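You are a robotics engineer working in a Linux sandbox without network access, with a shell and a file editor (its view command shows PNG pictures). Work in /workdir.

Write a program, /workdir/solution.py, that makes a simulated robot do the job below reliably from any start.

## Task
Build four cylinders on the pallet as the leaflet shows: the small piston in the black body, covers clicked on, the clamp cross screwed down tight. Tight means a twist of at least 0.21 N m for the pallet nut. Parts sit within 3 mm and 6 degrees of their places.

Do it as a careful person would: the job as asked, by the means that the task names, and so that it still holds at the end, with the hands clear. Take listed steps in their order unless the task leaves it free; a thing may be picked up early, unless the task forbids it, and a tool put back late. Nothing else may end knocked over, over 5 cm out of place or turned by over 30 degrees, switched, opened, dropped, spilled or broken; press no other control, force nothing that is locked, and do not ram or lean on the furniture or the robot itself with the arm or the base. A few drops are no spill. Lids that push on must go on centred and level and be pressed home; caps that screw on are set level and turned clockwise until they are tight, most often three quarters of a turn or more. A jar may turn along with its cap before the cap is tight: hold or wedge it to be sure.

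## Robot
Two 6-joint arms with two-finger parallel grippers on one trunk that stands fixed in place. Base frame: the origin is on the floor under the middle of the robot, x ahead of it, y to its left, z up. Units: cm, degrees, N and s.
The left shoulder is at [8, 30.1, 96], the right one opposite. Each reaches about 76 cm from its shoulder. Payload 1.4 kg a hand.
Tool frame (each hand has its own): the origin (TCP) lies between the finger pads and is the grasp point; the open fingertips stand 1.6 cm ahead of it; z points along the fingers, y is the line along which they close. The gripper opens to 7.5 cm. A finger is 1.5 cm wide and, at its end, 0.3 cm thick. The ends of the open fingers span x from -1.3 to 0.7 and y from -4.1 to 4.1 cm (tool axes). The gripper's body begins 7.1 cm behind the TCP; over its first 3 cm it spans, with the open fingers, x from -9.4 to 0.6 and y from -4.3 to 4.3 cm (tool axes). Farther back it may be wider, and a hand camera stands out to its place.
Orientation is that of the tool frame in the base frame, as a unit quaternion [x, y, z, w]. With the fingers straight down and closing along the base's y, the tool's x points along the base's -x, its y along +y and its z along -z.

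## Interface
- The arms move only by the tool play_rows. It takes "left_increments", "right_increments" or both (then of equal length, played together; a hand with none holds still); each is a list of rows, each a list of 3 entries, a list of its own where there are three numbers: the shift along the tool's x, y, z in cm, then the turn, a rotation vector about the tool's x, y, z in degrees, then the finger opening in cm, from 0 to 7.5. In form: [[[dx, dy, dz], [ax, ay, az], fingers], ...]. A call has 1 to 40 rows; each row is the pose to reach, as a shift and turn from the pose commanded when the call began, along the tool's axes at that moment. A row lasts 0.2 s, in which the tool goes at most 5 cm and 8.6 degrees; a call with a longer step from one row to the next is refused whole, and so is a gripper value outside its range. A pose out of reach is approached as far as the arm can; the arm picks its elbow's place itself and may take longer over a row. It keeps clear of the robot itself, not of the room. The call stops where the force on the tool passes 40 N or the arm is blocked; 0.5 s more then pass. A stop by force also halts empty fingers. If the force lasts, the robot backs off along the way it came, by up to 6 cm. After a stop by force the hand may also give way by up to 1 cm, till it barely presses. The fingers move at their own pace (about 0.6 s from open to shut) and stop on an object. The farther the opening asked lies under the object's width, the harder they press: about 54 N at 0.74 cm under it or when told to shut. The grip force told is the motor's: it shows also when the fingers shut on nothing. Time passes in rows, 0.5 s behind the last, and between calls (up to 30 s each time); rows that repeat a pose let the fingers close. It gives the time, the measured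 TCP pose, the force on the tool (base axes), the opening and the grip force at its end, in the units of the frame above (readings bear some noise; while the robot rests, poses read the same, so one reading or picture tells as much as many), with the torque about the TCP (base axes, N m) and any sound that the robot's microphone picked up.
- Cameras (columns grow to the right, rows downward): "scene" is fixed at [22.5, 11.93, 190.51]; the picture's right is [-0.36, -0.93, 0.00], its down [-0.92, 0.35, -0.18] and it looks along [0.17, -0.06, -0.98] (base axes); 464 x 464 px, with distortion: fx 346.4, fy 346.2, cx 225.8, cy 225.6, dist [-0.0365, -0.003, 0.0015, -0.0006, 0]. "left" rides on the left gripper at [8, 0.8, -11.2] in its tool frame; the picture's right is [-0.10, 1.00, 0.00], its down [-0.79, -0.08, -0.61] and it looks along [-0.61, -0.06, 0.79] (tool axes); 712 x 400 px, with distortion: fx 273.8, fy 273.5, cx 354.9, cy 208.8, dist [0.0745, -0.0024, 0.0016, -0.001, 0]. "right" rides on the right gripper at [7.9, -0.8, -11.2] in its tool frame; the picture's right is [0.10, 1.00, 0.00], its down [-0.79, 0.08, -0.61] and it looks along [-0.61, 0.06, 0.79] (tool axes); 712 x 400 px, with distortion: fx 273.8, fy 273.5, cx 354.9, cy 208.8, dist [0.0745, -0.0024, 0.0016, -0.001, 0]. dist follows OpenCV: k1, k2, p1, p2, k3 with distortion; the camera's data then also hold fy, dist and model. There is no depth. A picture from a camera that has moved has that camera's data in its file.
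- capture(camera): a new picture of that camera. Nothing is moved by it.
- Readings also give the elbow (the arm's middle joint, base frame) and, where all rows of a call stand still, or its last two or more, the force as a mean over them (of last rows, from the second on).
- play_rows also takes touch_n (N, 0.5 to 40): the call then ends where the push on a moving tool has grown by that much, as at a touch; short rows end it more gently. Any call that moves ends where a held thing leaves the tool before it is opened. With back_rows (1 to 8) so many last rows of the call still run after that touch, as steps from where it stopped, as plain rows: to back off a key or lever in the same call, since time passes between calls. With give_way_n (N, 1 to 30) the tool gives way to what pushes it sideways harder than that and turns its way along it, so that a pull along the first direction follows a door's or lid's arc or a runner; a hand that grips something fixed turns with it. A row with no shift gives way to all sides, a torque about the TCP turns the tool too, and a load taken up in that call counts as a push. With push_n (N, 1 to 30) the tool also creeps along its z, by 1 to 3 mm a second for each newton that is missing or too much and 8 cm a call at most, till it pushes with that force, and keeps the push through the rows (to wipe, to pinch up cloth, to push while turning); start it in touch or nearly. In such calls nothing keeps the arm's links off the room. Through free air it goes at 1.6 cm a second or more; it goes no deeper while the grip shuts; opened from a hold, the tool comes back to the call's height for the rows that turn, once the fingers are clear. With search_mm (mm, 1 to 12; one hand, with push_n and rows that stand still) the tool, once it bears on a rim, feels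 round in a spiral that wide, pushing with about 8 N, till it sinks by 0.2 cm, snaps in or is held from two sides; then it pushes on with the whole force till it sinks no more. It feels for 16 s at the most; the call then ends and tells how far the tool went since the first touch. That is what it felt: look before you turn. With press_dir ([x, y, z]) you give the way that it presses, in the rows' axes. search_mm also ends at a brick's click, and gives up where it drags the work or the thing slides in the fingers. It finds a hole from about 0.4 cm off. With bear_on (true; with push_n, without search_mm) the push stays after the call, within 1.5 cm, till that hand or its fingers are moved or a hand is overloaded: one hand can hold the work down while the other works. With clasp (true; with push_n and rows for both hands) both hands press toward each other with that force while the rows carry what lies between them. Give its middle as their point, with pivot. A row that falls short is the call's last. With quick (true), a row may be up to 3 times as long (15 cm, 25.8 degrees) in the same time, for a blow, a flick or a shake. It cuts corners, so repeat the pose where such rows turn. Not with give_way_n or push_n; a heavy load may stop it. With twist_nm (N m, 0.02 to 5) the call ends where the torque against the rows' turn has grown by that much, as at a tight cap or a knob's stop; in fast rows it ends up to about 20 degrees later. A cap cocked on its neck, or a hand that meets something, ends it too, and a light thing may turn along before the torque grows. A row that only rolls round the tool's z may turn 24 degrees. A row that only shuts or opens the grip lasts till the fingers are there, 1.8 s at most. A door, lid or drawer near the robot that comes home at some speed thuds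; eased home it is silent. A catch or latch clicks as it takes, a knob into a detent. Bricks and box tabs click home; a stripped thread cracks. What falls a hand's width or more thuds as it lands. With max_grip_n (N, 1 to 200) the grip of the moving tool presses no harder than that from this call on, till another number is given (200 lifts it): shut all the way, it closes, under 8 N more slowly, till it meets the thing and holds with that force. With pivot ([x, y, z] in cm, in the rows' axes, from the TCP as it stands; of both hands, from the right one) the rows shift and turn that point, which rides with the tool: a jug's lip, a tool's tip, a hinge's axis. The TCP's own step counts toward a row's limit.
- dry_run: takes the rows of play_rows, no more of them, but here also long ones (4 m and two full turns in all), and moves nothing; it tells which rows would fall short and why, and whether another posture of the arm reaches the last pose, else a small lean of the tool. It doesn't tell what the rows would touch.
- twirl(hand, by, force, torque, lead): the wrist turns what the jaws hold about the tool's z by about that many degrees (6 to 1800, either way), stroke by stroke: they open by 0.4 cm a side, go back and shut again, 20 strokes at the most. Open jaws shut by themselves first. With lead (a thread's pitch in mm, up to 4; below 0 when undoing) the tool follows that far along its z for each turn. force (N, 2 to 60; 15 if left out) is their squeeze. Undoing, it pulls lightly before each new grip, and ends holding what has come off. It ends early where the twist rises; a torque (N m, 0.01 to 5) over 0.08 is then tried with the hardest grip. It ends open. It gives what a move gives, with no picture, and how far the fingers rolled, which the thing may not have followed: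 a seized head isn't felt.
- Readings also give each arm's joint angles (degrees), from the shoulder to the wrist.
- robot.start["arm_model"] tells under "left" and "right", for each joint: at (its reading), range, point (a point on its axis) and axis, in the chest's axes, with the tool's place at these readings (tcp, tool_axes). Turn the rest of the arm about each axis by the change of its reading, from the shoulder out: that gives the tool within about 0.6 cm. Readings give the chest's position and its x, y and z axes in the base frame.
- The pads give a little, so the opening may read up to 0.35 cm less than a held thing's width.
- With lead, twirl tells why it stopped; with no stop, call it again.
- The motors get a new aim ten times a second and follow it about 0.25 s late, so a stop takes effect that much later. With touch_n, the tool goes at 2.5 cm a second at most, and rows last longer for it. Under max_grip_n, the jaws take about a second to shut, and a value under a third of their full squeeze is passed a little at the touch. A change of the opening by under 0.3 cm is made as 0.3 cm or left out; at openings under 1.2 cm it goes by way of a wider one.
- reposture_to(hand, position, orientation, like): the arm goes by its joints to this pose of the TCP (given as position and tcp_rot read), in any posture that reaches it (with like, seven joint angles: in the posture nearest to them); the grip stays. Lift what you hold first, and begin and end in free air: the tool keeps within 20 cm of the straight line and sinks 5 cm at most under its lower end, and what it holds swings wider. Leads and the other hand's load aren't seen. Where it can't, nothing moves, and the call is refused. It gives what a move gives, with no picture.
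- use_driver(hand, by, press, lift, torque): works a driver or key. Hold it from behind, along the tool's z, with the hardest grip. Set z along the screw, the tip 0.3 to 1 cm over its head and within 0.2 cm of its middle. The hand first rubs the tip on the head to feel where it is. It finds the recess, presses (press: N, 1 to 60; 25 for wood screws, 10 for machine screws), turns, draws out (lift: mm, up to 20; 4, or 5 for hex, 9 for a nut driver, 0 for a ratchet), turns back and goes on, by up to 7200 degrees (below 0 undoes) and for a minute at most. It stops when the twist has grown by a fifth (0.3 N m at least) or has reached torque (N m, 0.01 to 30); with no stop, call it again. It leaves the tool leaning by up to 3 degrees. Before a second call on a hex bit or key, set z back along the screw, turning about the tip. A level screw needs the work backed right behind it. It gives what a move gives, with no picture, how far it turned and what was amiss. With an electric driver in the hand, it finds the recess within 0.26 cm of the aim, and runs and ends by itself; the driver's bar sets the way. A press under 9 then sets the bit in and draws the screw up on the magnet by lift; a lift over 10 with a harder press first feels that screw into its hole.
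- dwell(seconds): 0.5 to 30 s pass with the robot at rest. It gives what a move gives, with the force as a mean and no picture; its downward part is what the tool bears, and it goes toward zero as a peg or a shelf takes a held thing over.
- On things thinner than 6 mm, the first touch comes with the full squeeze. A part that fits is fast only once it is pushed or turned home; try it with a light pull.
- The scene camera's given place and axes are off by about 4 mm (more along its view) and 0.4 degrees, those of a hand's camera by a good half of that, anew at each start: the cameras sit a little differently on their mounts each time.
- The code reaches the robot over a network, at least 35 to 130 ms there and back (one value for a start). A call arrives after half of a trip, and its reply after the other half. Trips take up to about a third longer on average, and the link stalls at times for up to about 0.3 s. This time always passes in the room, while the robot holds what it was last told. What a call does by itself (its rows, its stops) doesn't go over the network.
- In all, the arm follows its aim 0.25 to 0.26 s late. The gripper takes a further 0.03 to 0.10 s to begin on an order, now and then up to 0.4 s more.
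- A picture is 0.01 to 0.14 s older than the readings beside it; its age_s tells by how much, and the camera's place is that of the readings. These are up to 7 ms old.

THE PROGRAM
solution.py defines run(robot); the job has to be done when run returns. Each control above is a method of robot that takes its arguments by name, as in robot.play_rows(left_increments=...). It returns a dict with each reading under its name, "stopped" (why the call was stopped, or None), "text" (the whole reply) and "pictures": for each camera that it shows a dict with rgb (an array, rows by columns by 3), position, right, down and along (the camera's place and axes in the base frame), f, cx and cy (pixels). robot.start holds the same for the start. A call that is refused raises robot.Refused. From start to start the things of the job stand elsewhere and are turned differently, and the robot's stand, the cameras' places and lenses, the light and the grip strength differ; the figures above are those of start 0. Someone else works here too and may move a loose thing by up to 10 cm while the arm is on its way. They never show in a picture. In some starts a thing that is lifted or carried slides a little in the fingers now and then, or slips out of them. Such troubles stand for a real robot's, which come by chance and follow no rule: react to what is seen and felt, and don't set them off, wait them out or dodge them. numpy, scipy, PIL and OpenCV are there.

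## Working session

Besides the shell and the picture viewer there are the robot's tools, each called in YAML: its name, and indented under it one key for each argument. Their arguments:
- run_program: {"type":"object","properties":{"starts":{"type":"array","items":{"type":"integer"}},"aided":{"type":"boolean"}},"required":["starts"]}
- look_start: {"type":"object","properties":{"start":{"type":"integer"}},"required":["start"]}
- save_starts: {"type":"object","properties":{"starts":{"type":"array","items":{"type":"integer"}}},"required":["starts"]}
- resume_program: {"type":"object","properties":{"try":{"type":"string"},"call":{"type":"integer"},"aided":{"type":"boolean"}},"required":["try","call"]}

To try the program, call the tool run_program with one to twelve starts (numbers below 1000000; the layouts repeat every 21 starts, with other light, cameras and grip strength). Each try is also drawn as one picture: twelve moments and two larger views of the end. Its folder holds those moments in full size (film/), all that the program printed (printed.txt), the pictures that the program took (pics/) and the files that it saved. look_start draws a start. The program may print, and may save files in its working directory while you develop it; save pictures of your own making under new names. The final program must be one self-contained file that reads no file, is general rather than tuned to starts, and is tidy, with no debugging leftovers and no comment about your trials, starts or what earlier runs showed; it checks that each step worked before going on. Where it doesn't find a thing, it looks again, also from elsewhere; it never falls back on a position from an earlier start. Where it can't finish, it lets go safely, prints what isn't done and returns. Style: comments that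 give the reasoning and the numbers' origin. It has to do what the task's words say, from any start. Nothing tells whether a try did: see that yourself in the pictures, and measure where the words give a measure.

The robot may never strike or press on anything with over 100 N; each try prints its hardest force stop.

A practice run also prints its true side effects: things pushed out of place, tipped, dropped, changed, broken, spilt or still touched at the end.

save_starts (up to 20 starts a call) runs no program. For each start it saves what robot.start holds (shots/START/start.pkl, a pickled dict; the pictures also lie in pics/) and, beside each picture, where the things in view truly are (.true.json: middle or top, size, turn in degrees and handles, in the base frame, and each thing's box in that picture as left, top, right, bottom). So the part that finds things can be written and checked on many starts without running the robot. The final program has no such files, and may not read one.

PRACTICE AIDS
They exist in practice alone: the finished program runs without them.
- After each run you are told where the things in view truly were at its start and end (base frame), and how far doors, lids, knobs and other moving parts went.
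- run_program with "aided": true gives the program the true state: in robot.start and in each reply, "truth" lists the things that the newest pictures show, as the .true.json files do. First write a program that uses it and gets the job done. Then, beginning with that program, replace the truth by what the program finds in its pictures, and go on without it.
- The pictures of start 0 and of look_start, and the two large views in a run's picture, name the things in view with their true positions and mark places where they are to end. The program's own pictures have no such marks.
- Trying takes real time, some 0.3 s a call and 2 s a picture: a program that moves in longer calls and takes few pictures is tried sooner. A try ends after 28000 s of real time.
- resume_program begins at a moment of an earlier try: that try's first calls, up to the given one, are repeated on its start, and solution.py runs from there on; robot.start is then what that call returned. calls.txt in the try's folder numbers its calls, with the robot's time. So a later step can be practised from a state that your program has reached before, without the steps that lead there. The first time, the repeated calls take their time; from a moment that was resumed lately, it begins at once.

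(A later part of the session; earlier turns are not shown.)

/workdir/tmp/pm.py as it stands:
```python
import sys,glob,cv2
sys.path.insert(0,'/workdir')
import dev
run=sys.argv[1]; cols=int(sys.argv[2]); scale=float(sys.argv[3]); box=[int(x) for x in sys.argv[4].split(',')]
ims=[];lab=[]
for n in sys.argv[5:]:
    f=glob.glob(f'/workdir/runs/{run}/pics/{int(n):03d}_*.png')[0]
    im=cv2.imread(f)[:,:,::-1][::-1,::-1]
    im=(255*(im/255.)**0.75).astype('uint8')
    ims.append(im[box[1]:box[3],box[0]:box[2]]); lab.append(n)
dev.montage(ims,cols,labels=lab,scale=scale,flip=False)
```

View /workdir/tmp/a.png

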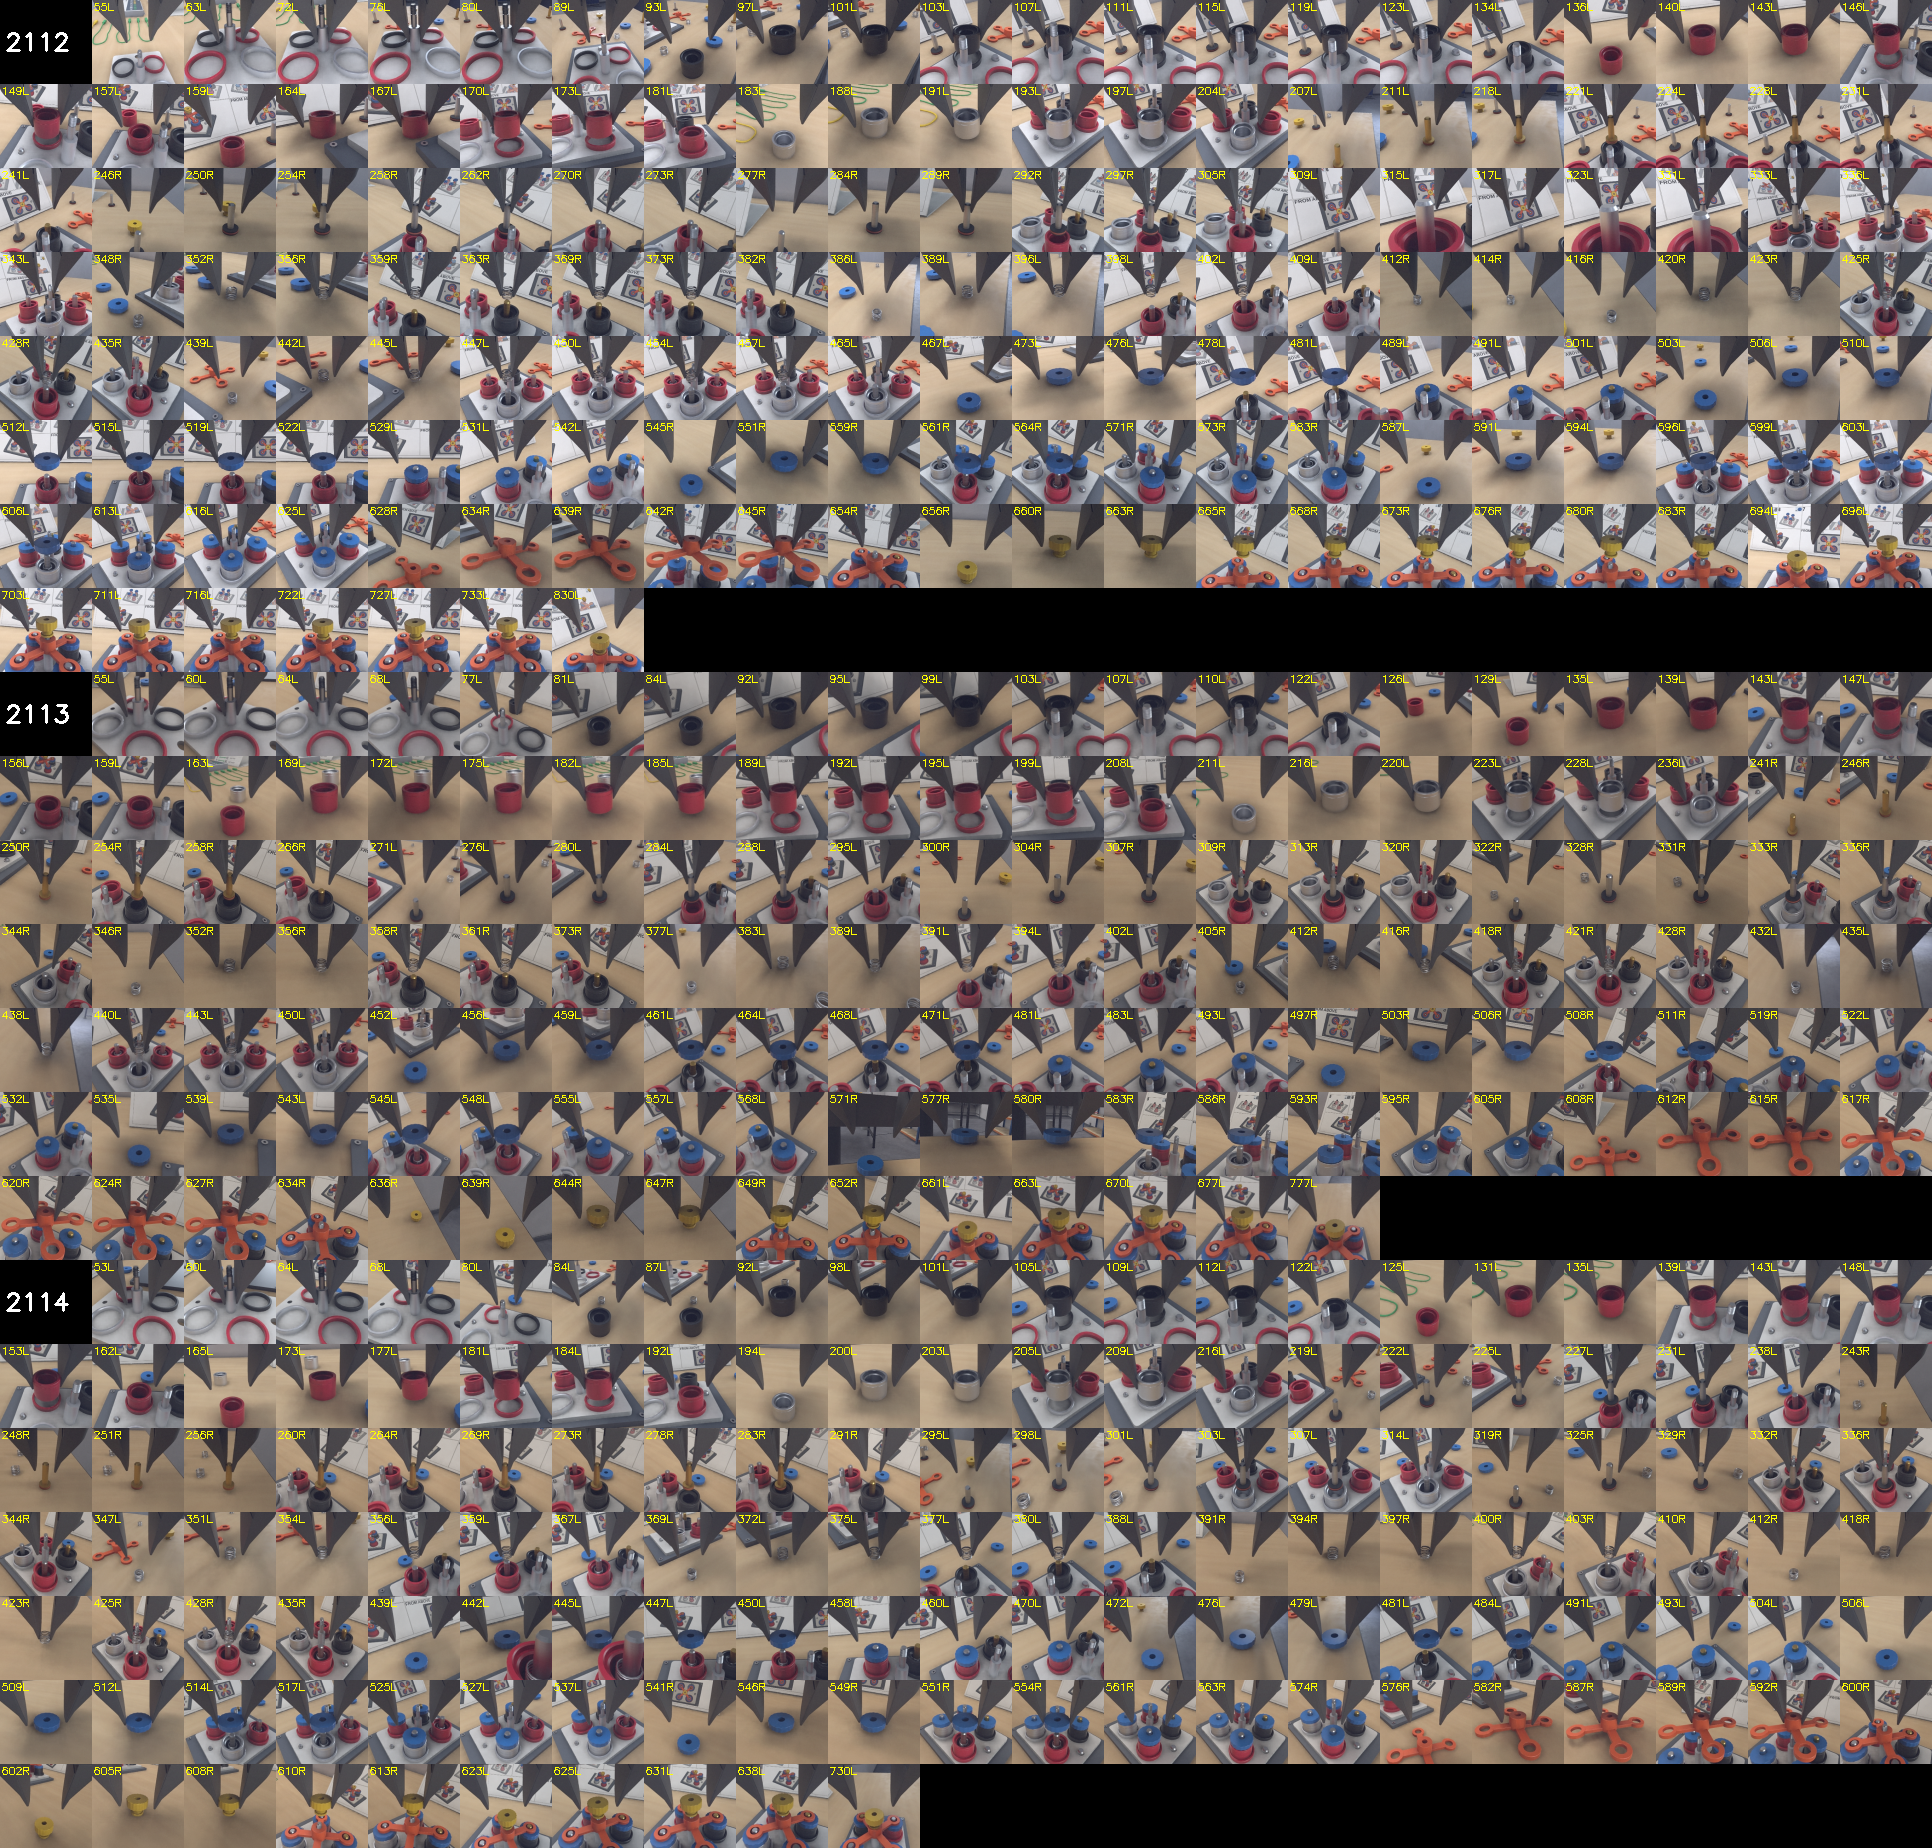

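View /workdir/tmp/b.png

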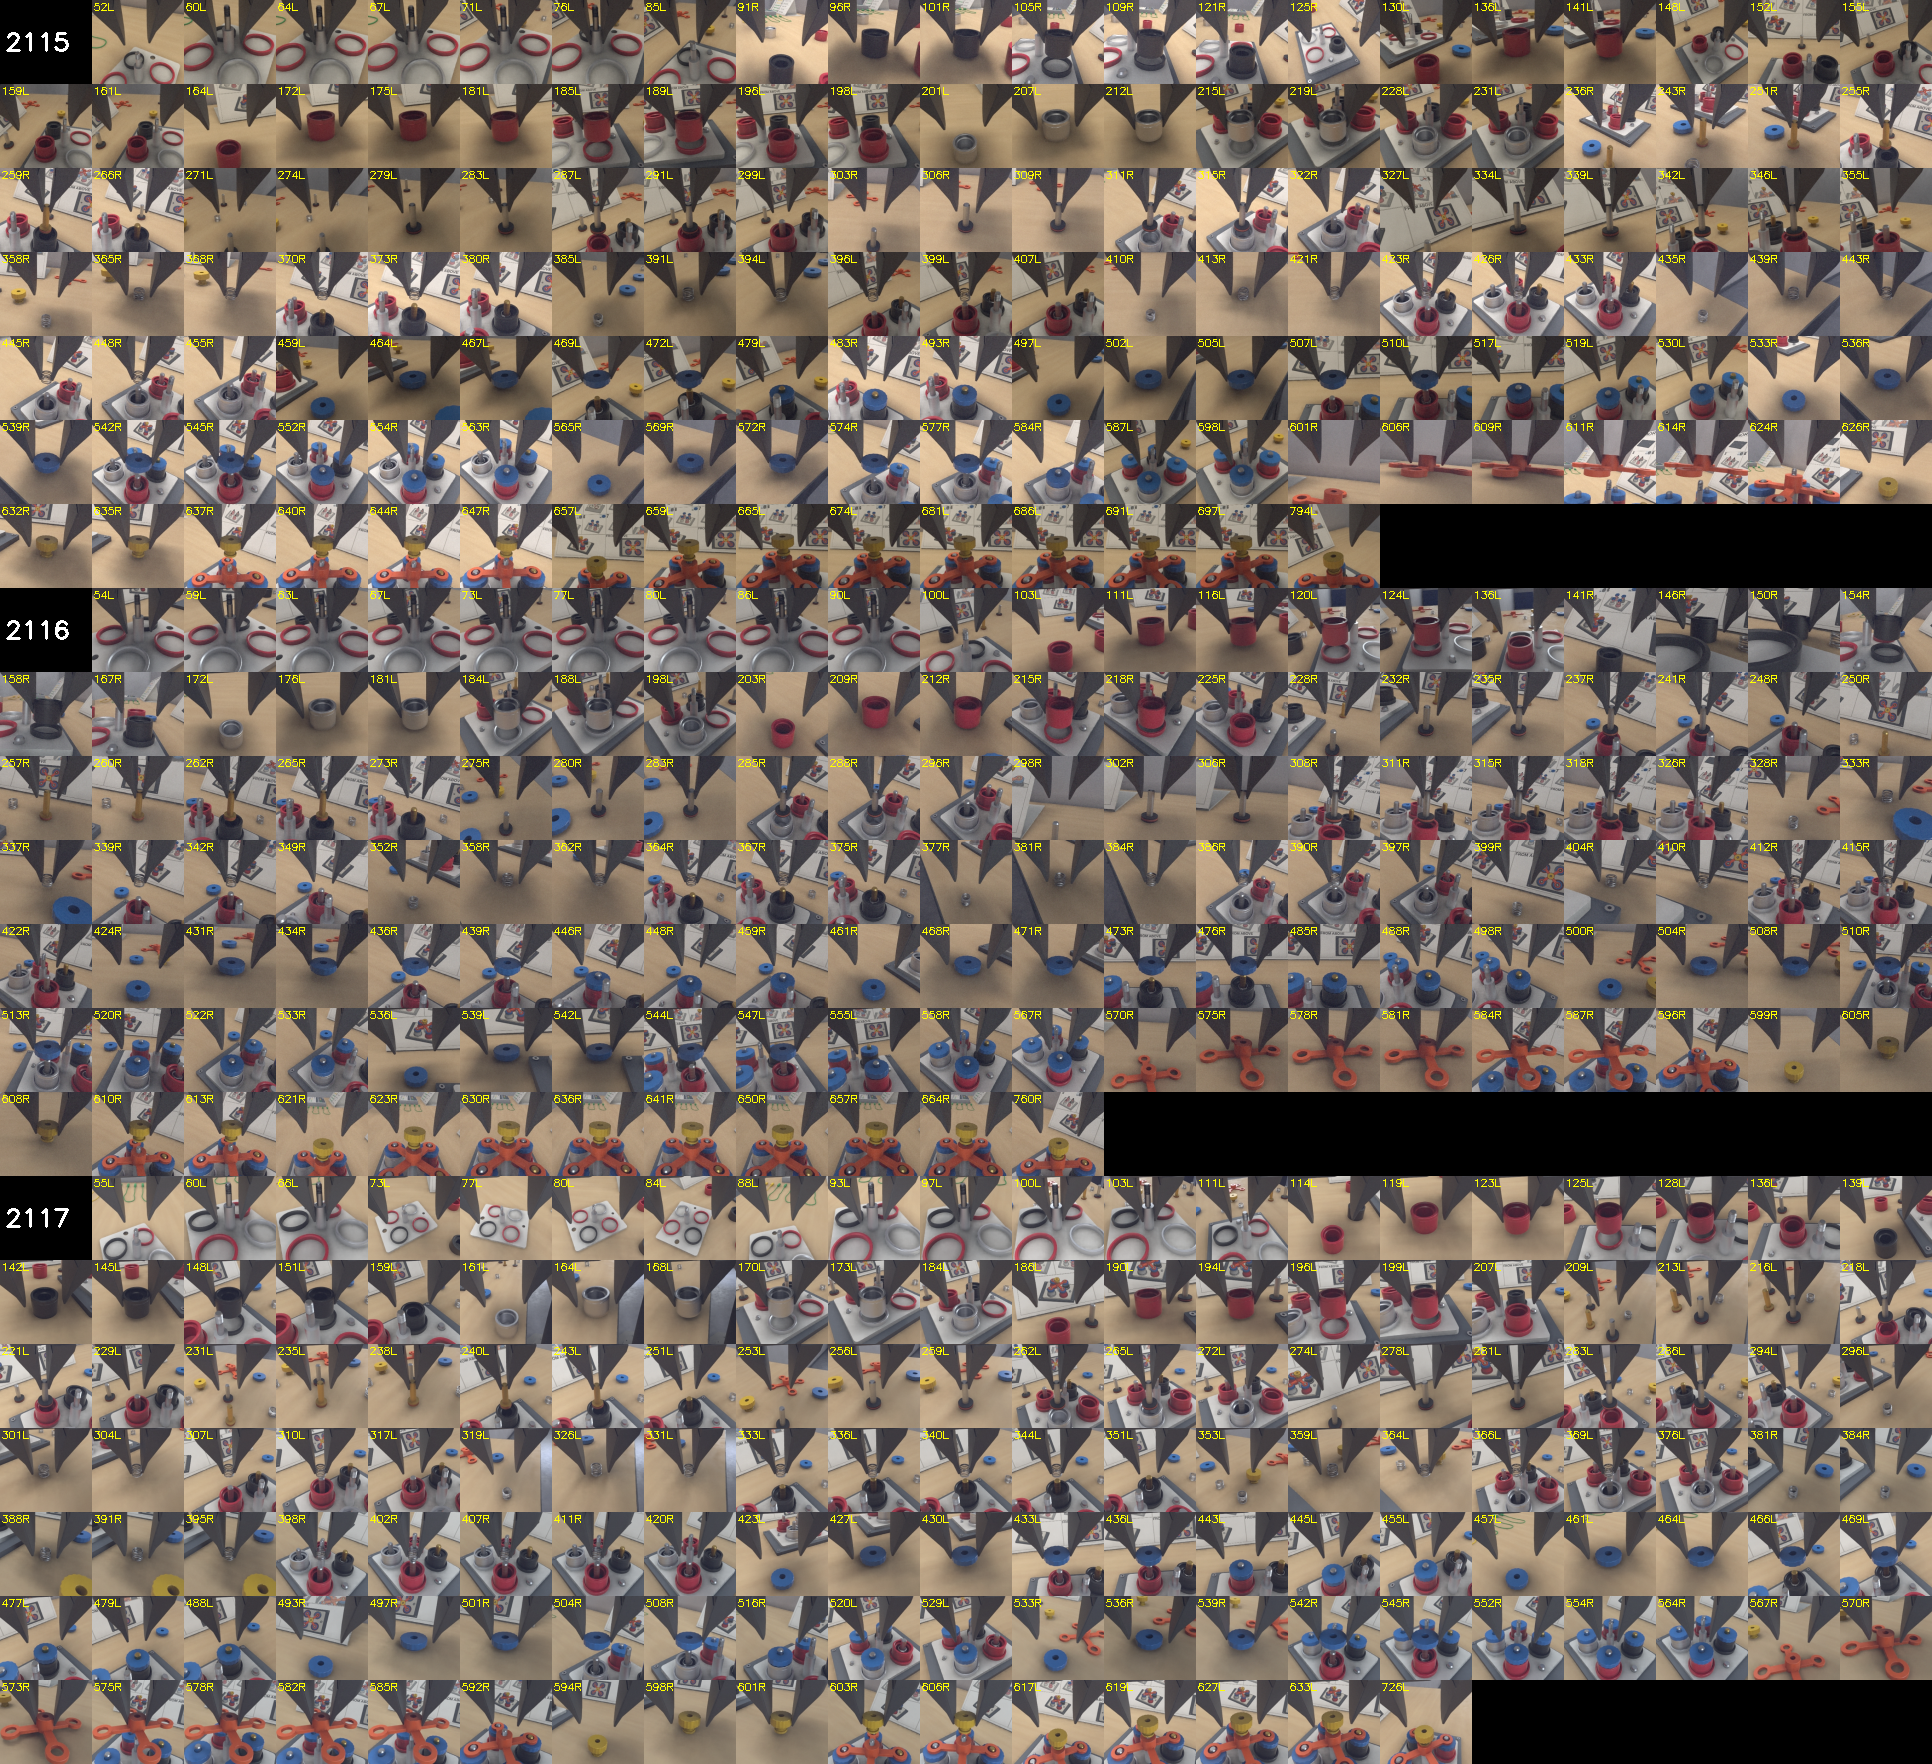

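View /workdir/tmp/c.png

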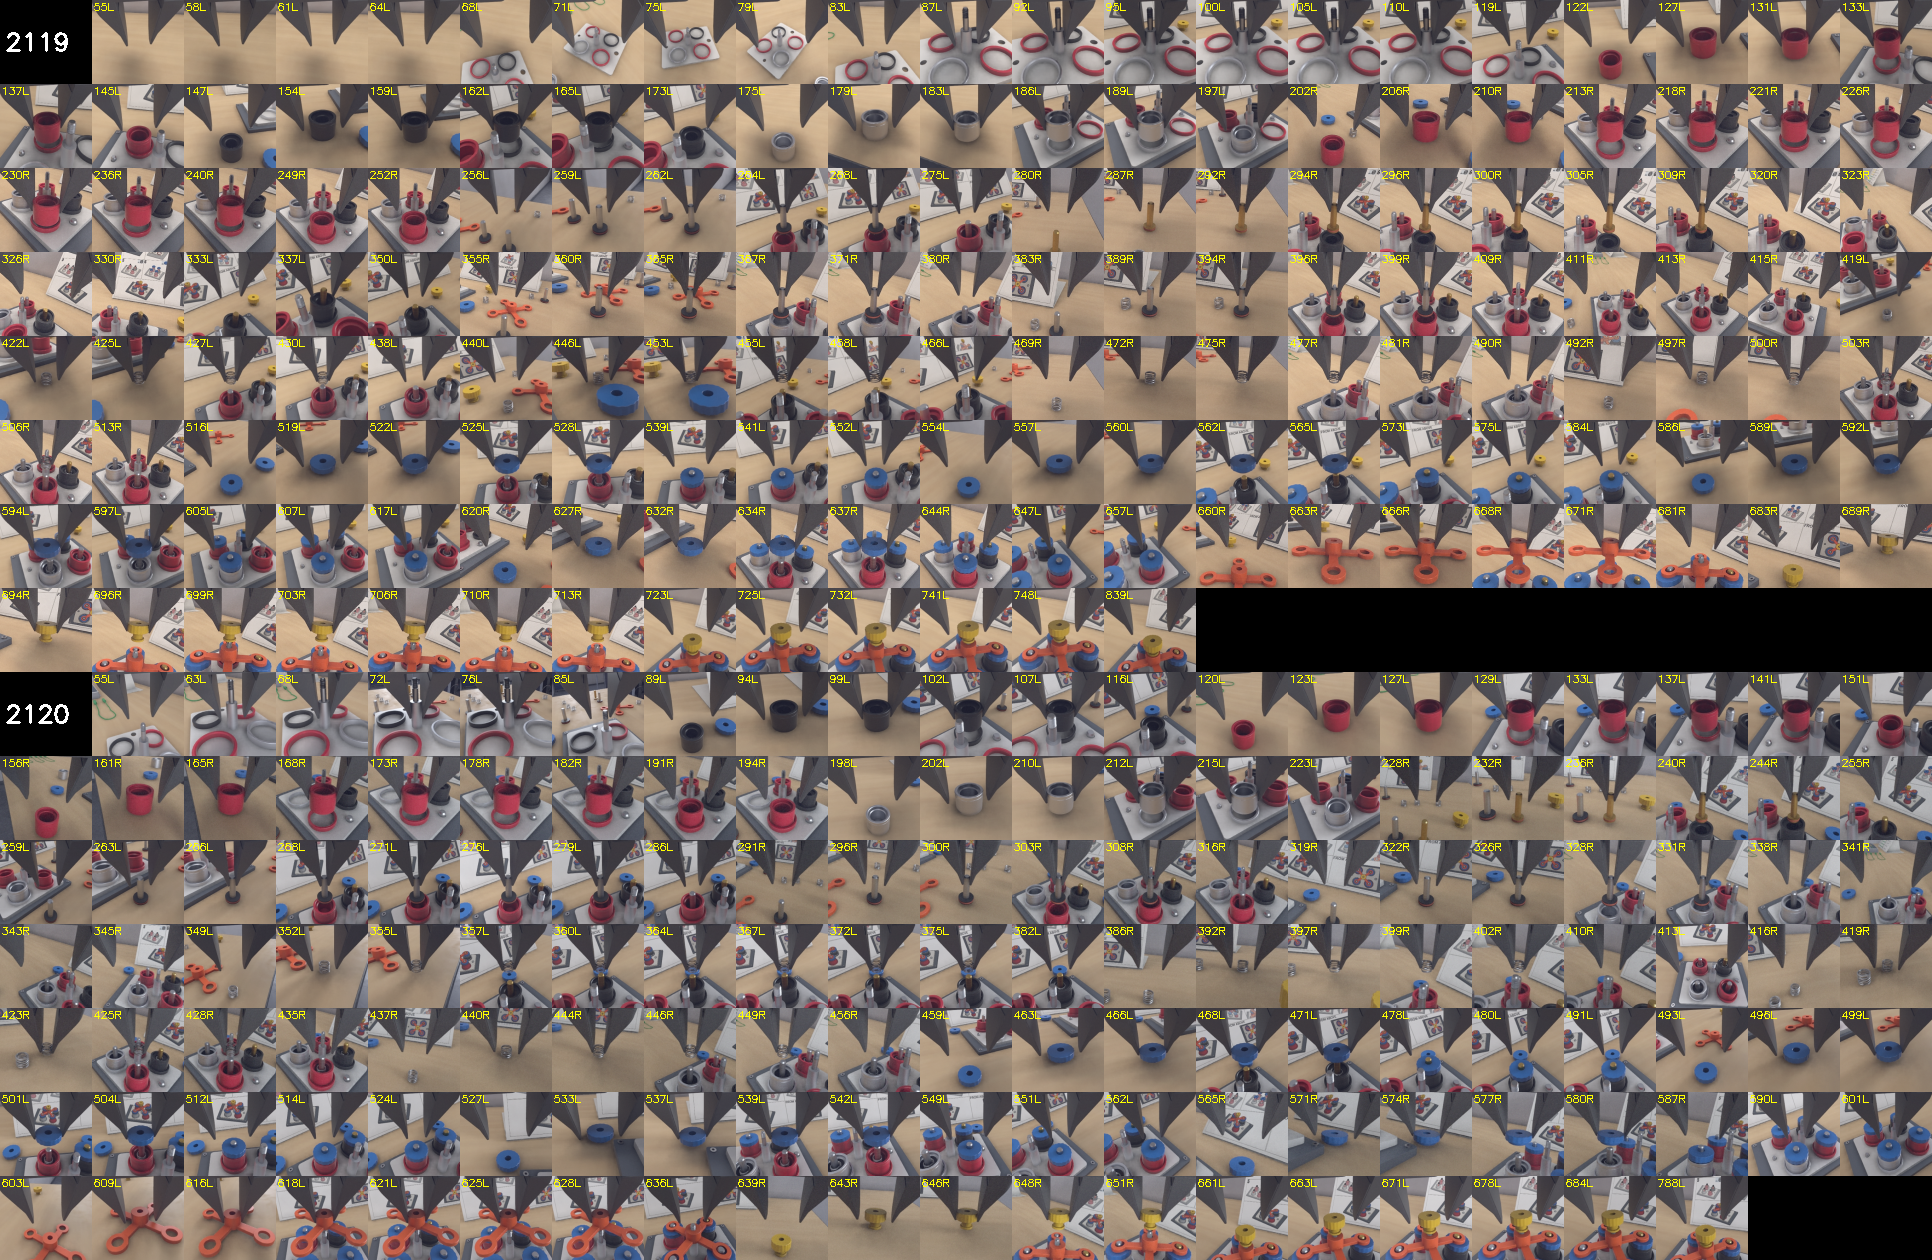

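View /workdir/tmp/d.png

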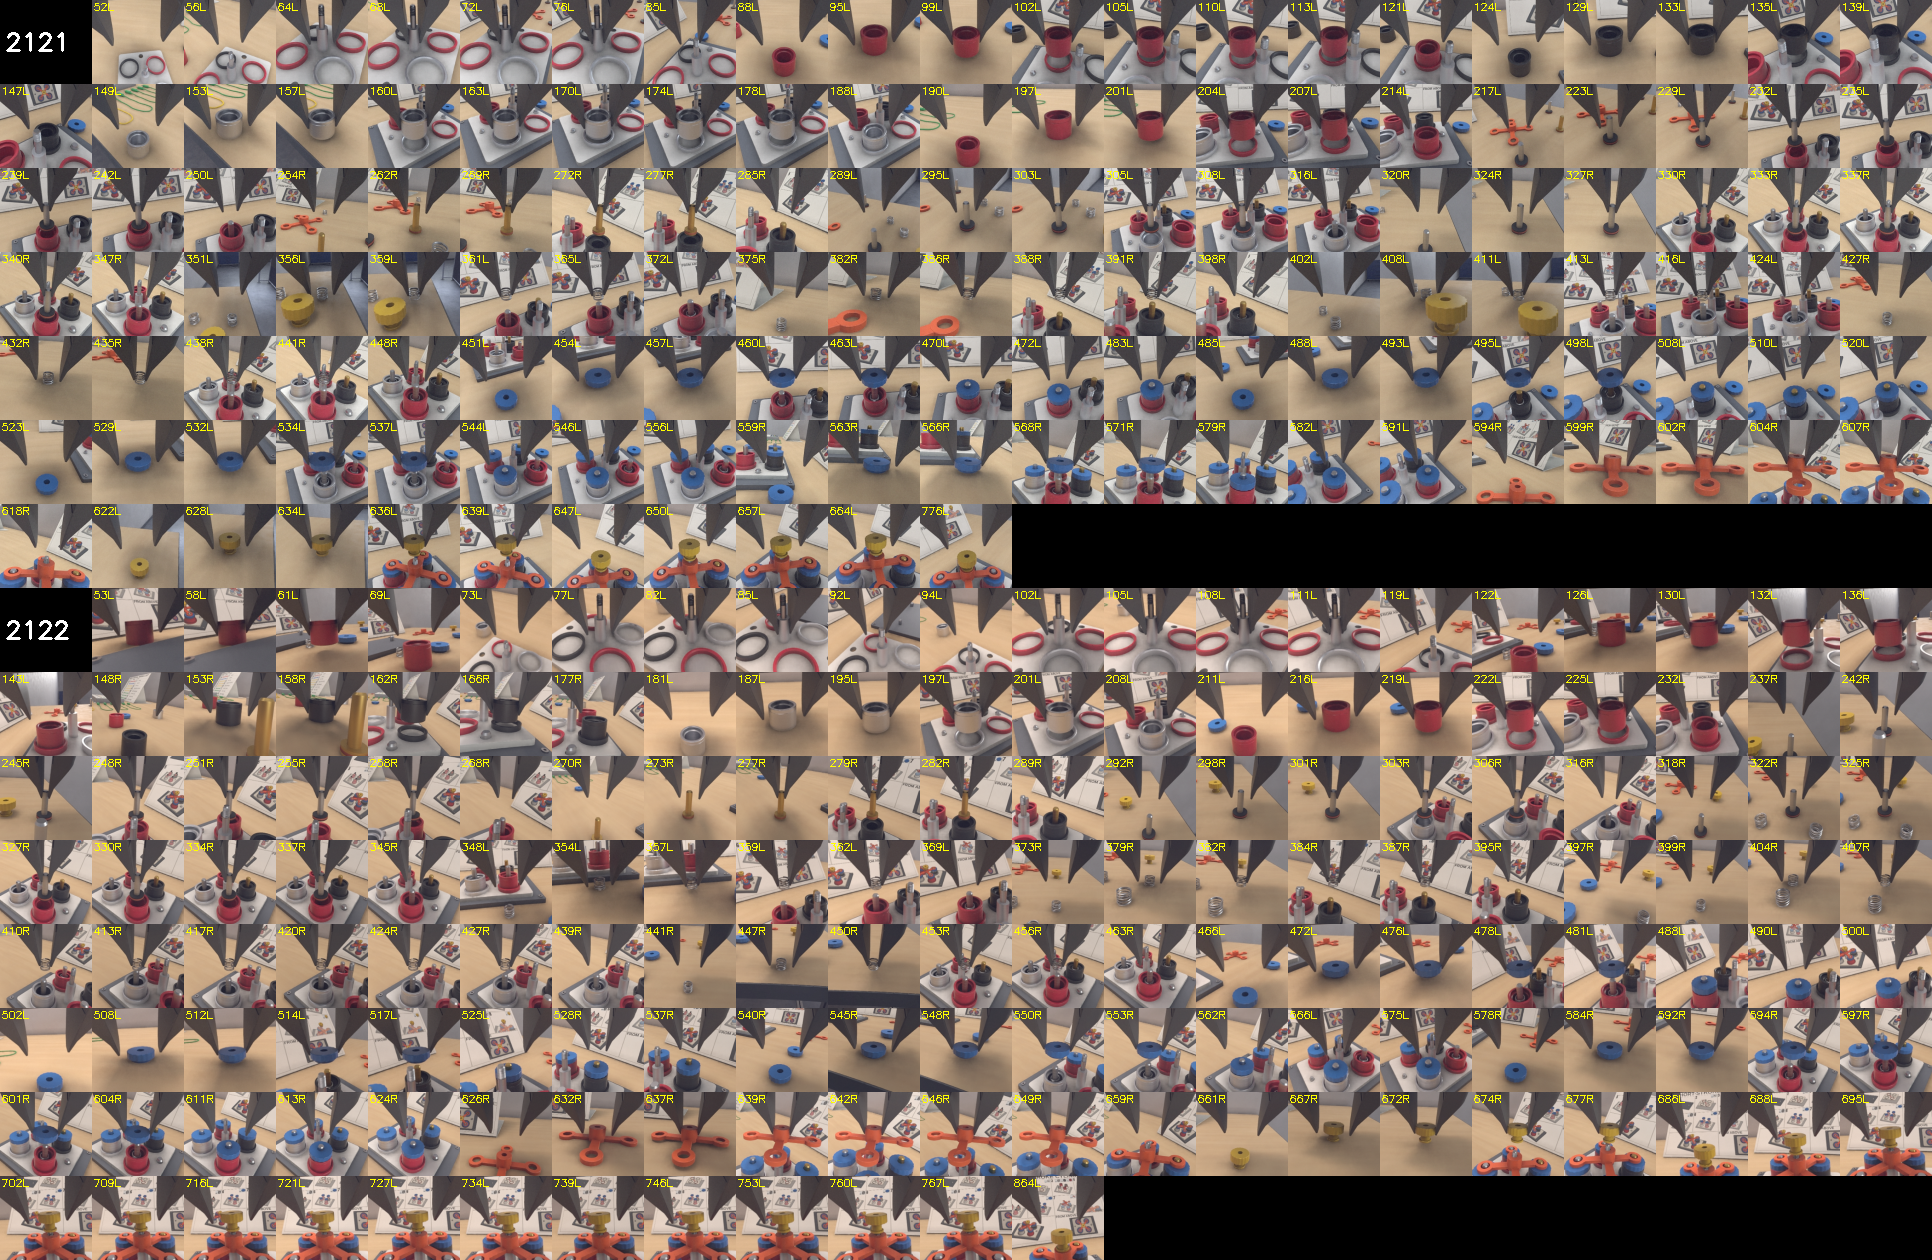

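```bash
cd /workdir && python tmp/pm.py 031_start2115 5 0.8 156,60,556,400 136 141 148 155 161 && cp tmp/a.png tmp/a1.png && python tmp/pm.py 031_start2117 5 0.8 156,60,556,400 60 66 73 77 93 && cp tmp/a.png tmp/a2.png && python tmp/pm.py 031_start2119 5 0.8 156,60,556,400 309 320 326 337 350 && cp tmp/a.png tmp/a3.png && python - <<'EOF'
import cv2, numpy as np
ims=[cv2.imread(f'/workdir/tmp/a{i}.png') for i in (1,2,3)]
cv2.imwrite('/workdir/tmp/a.png', np.vstack(ims))
EOF
```

```text
(no output)
```

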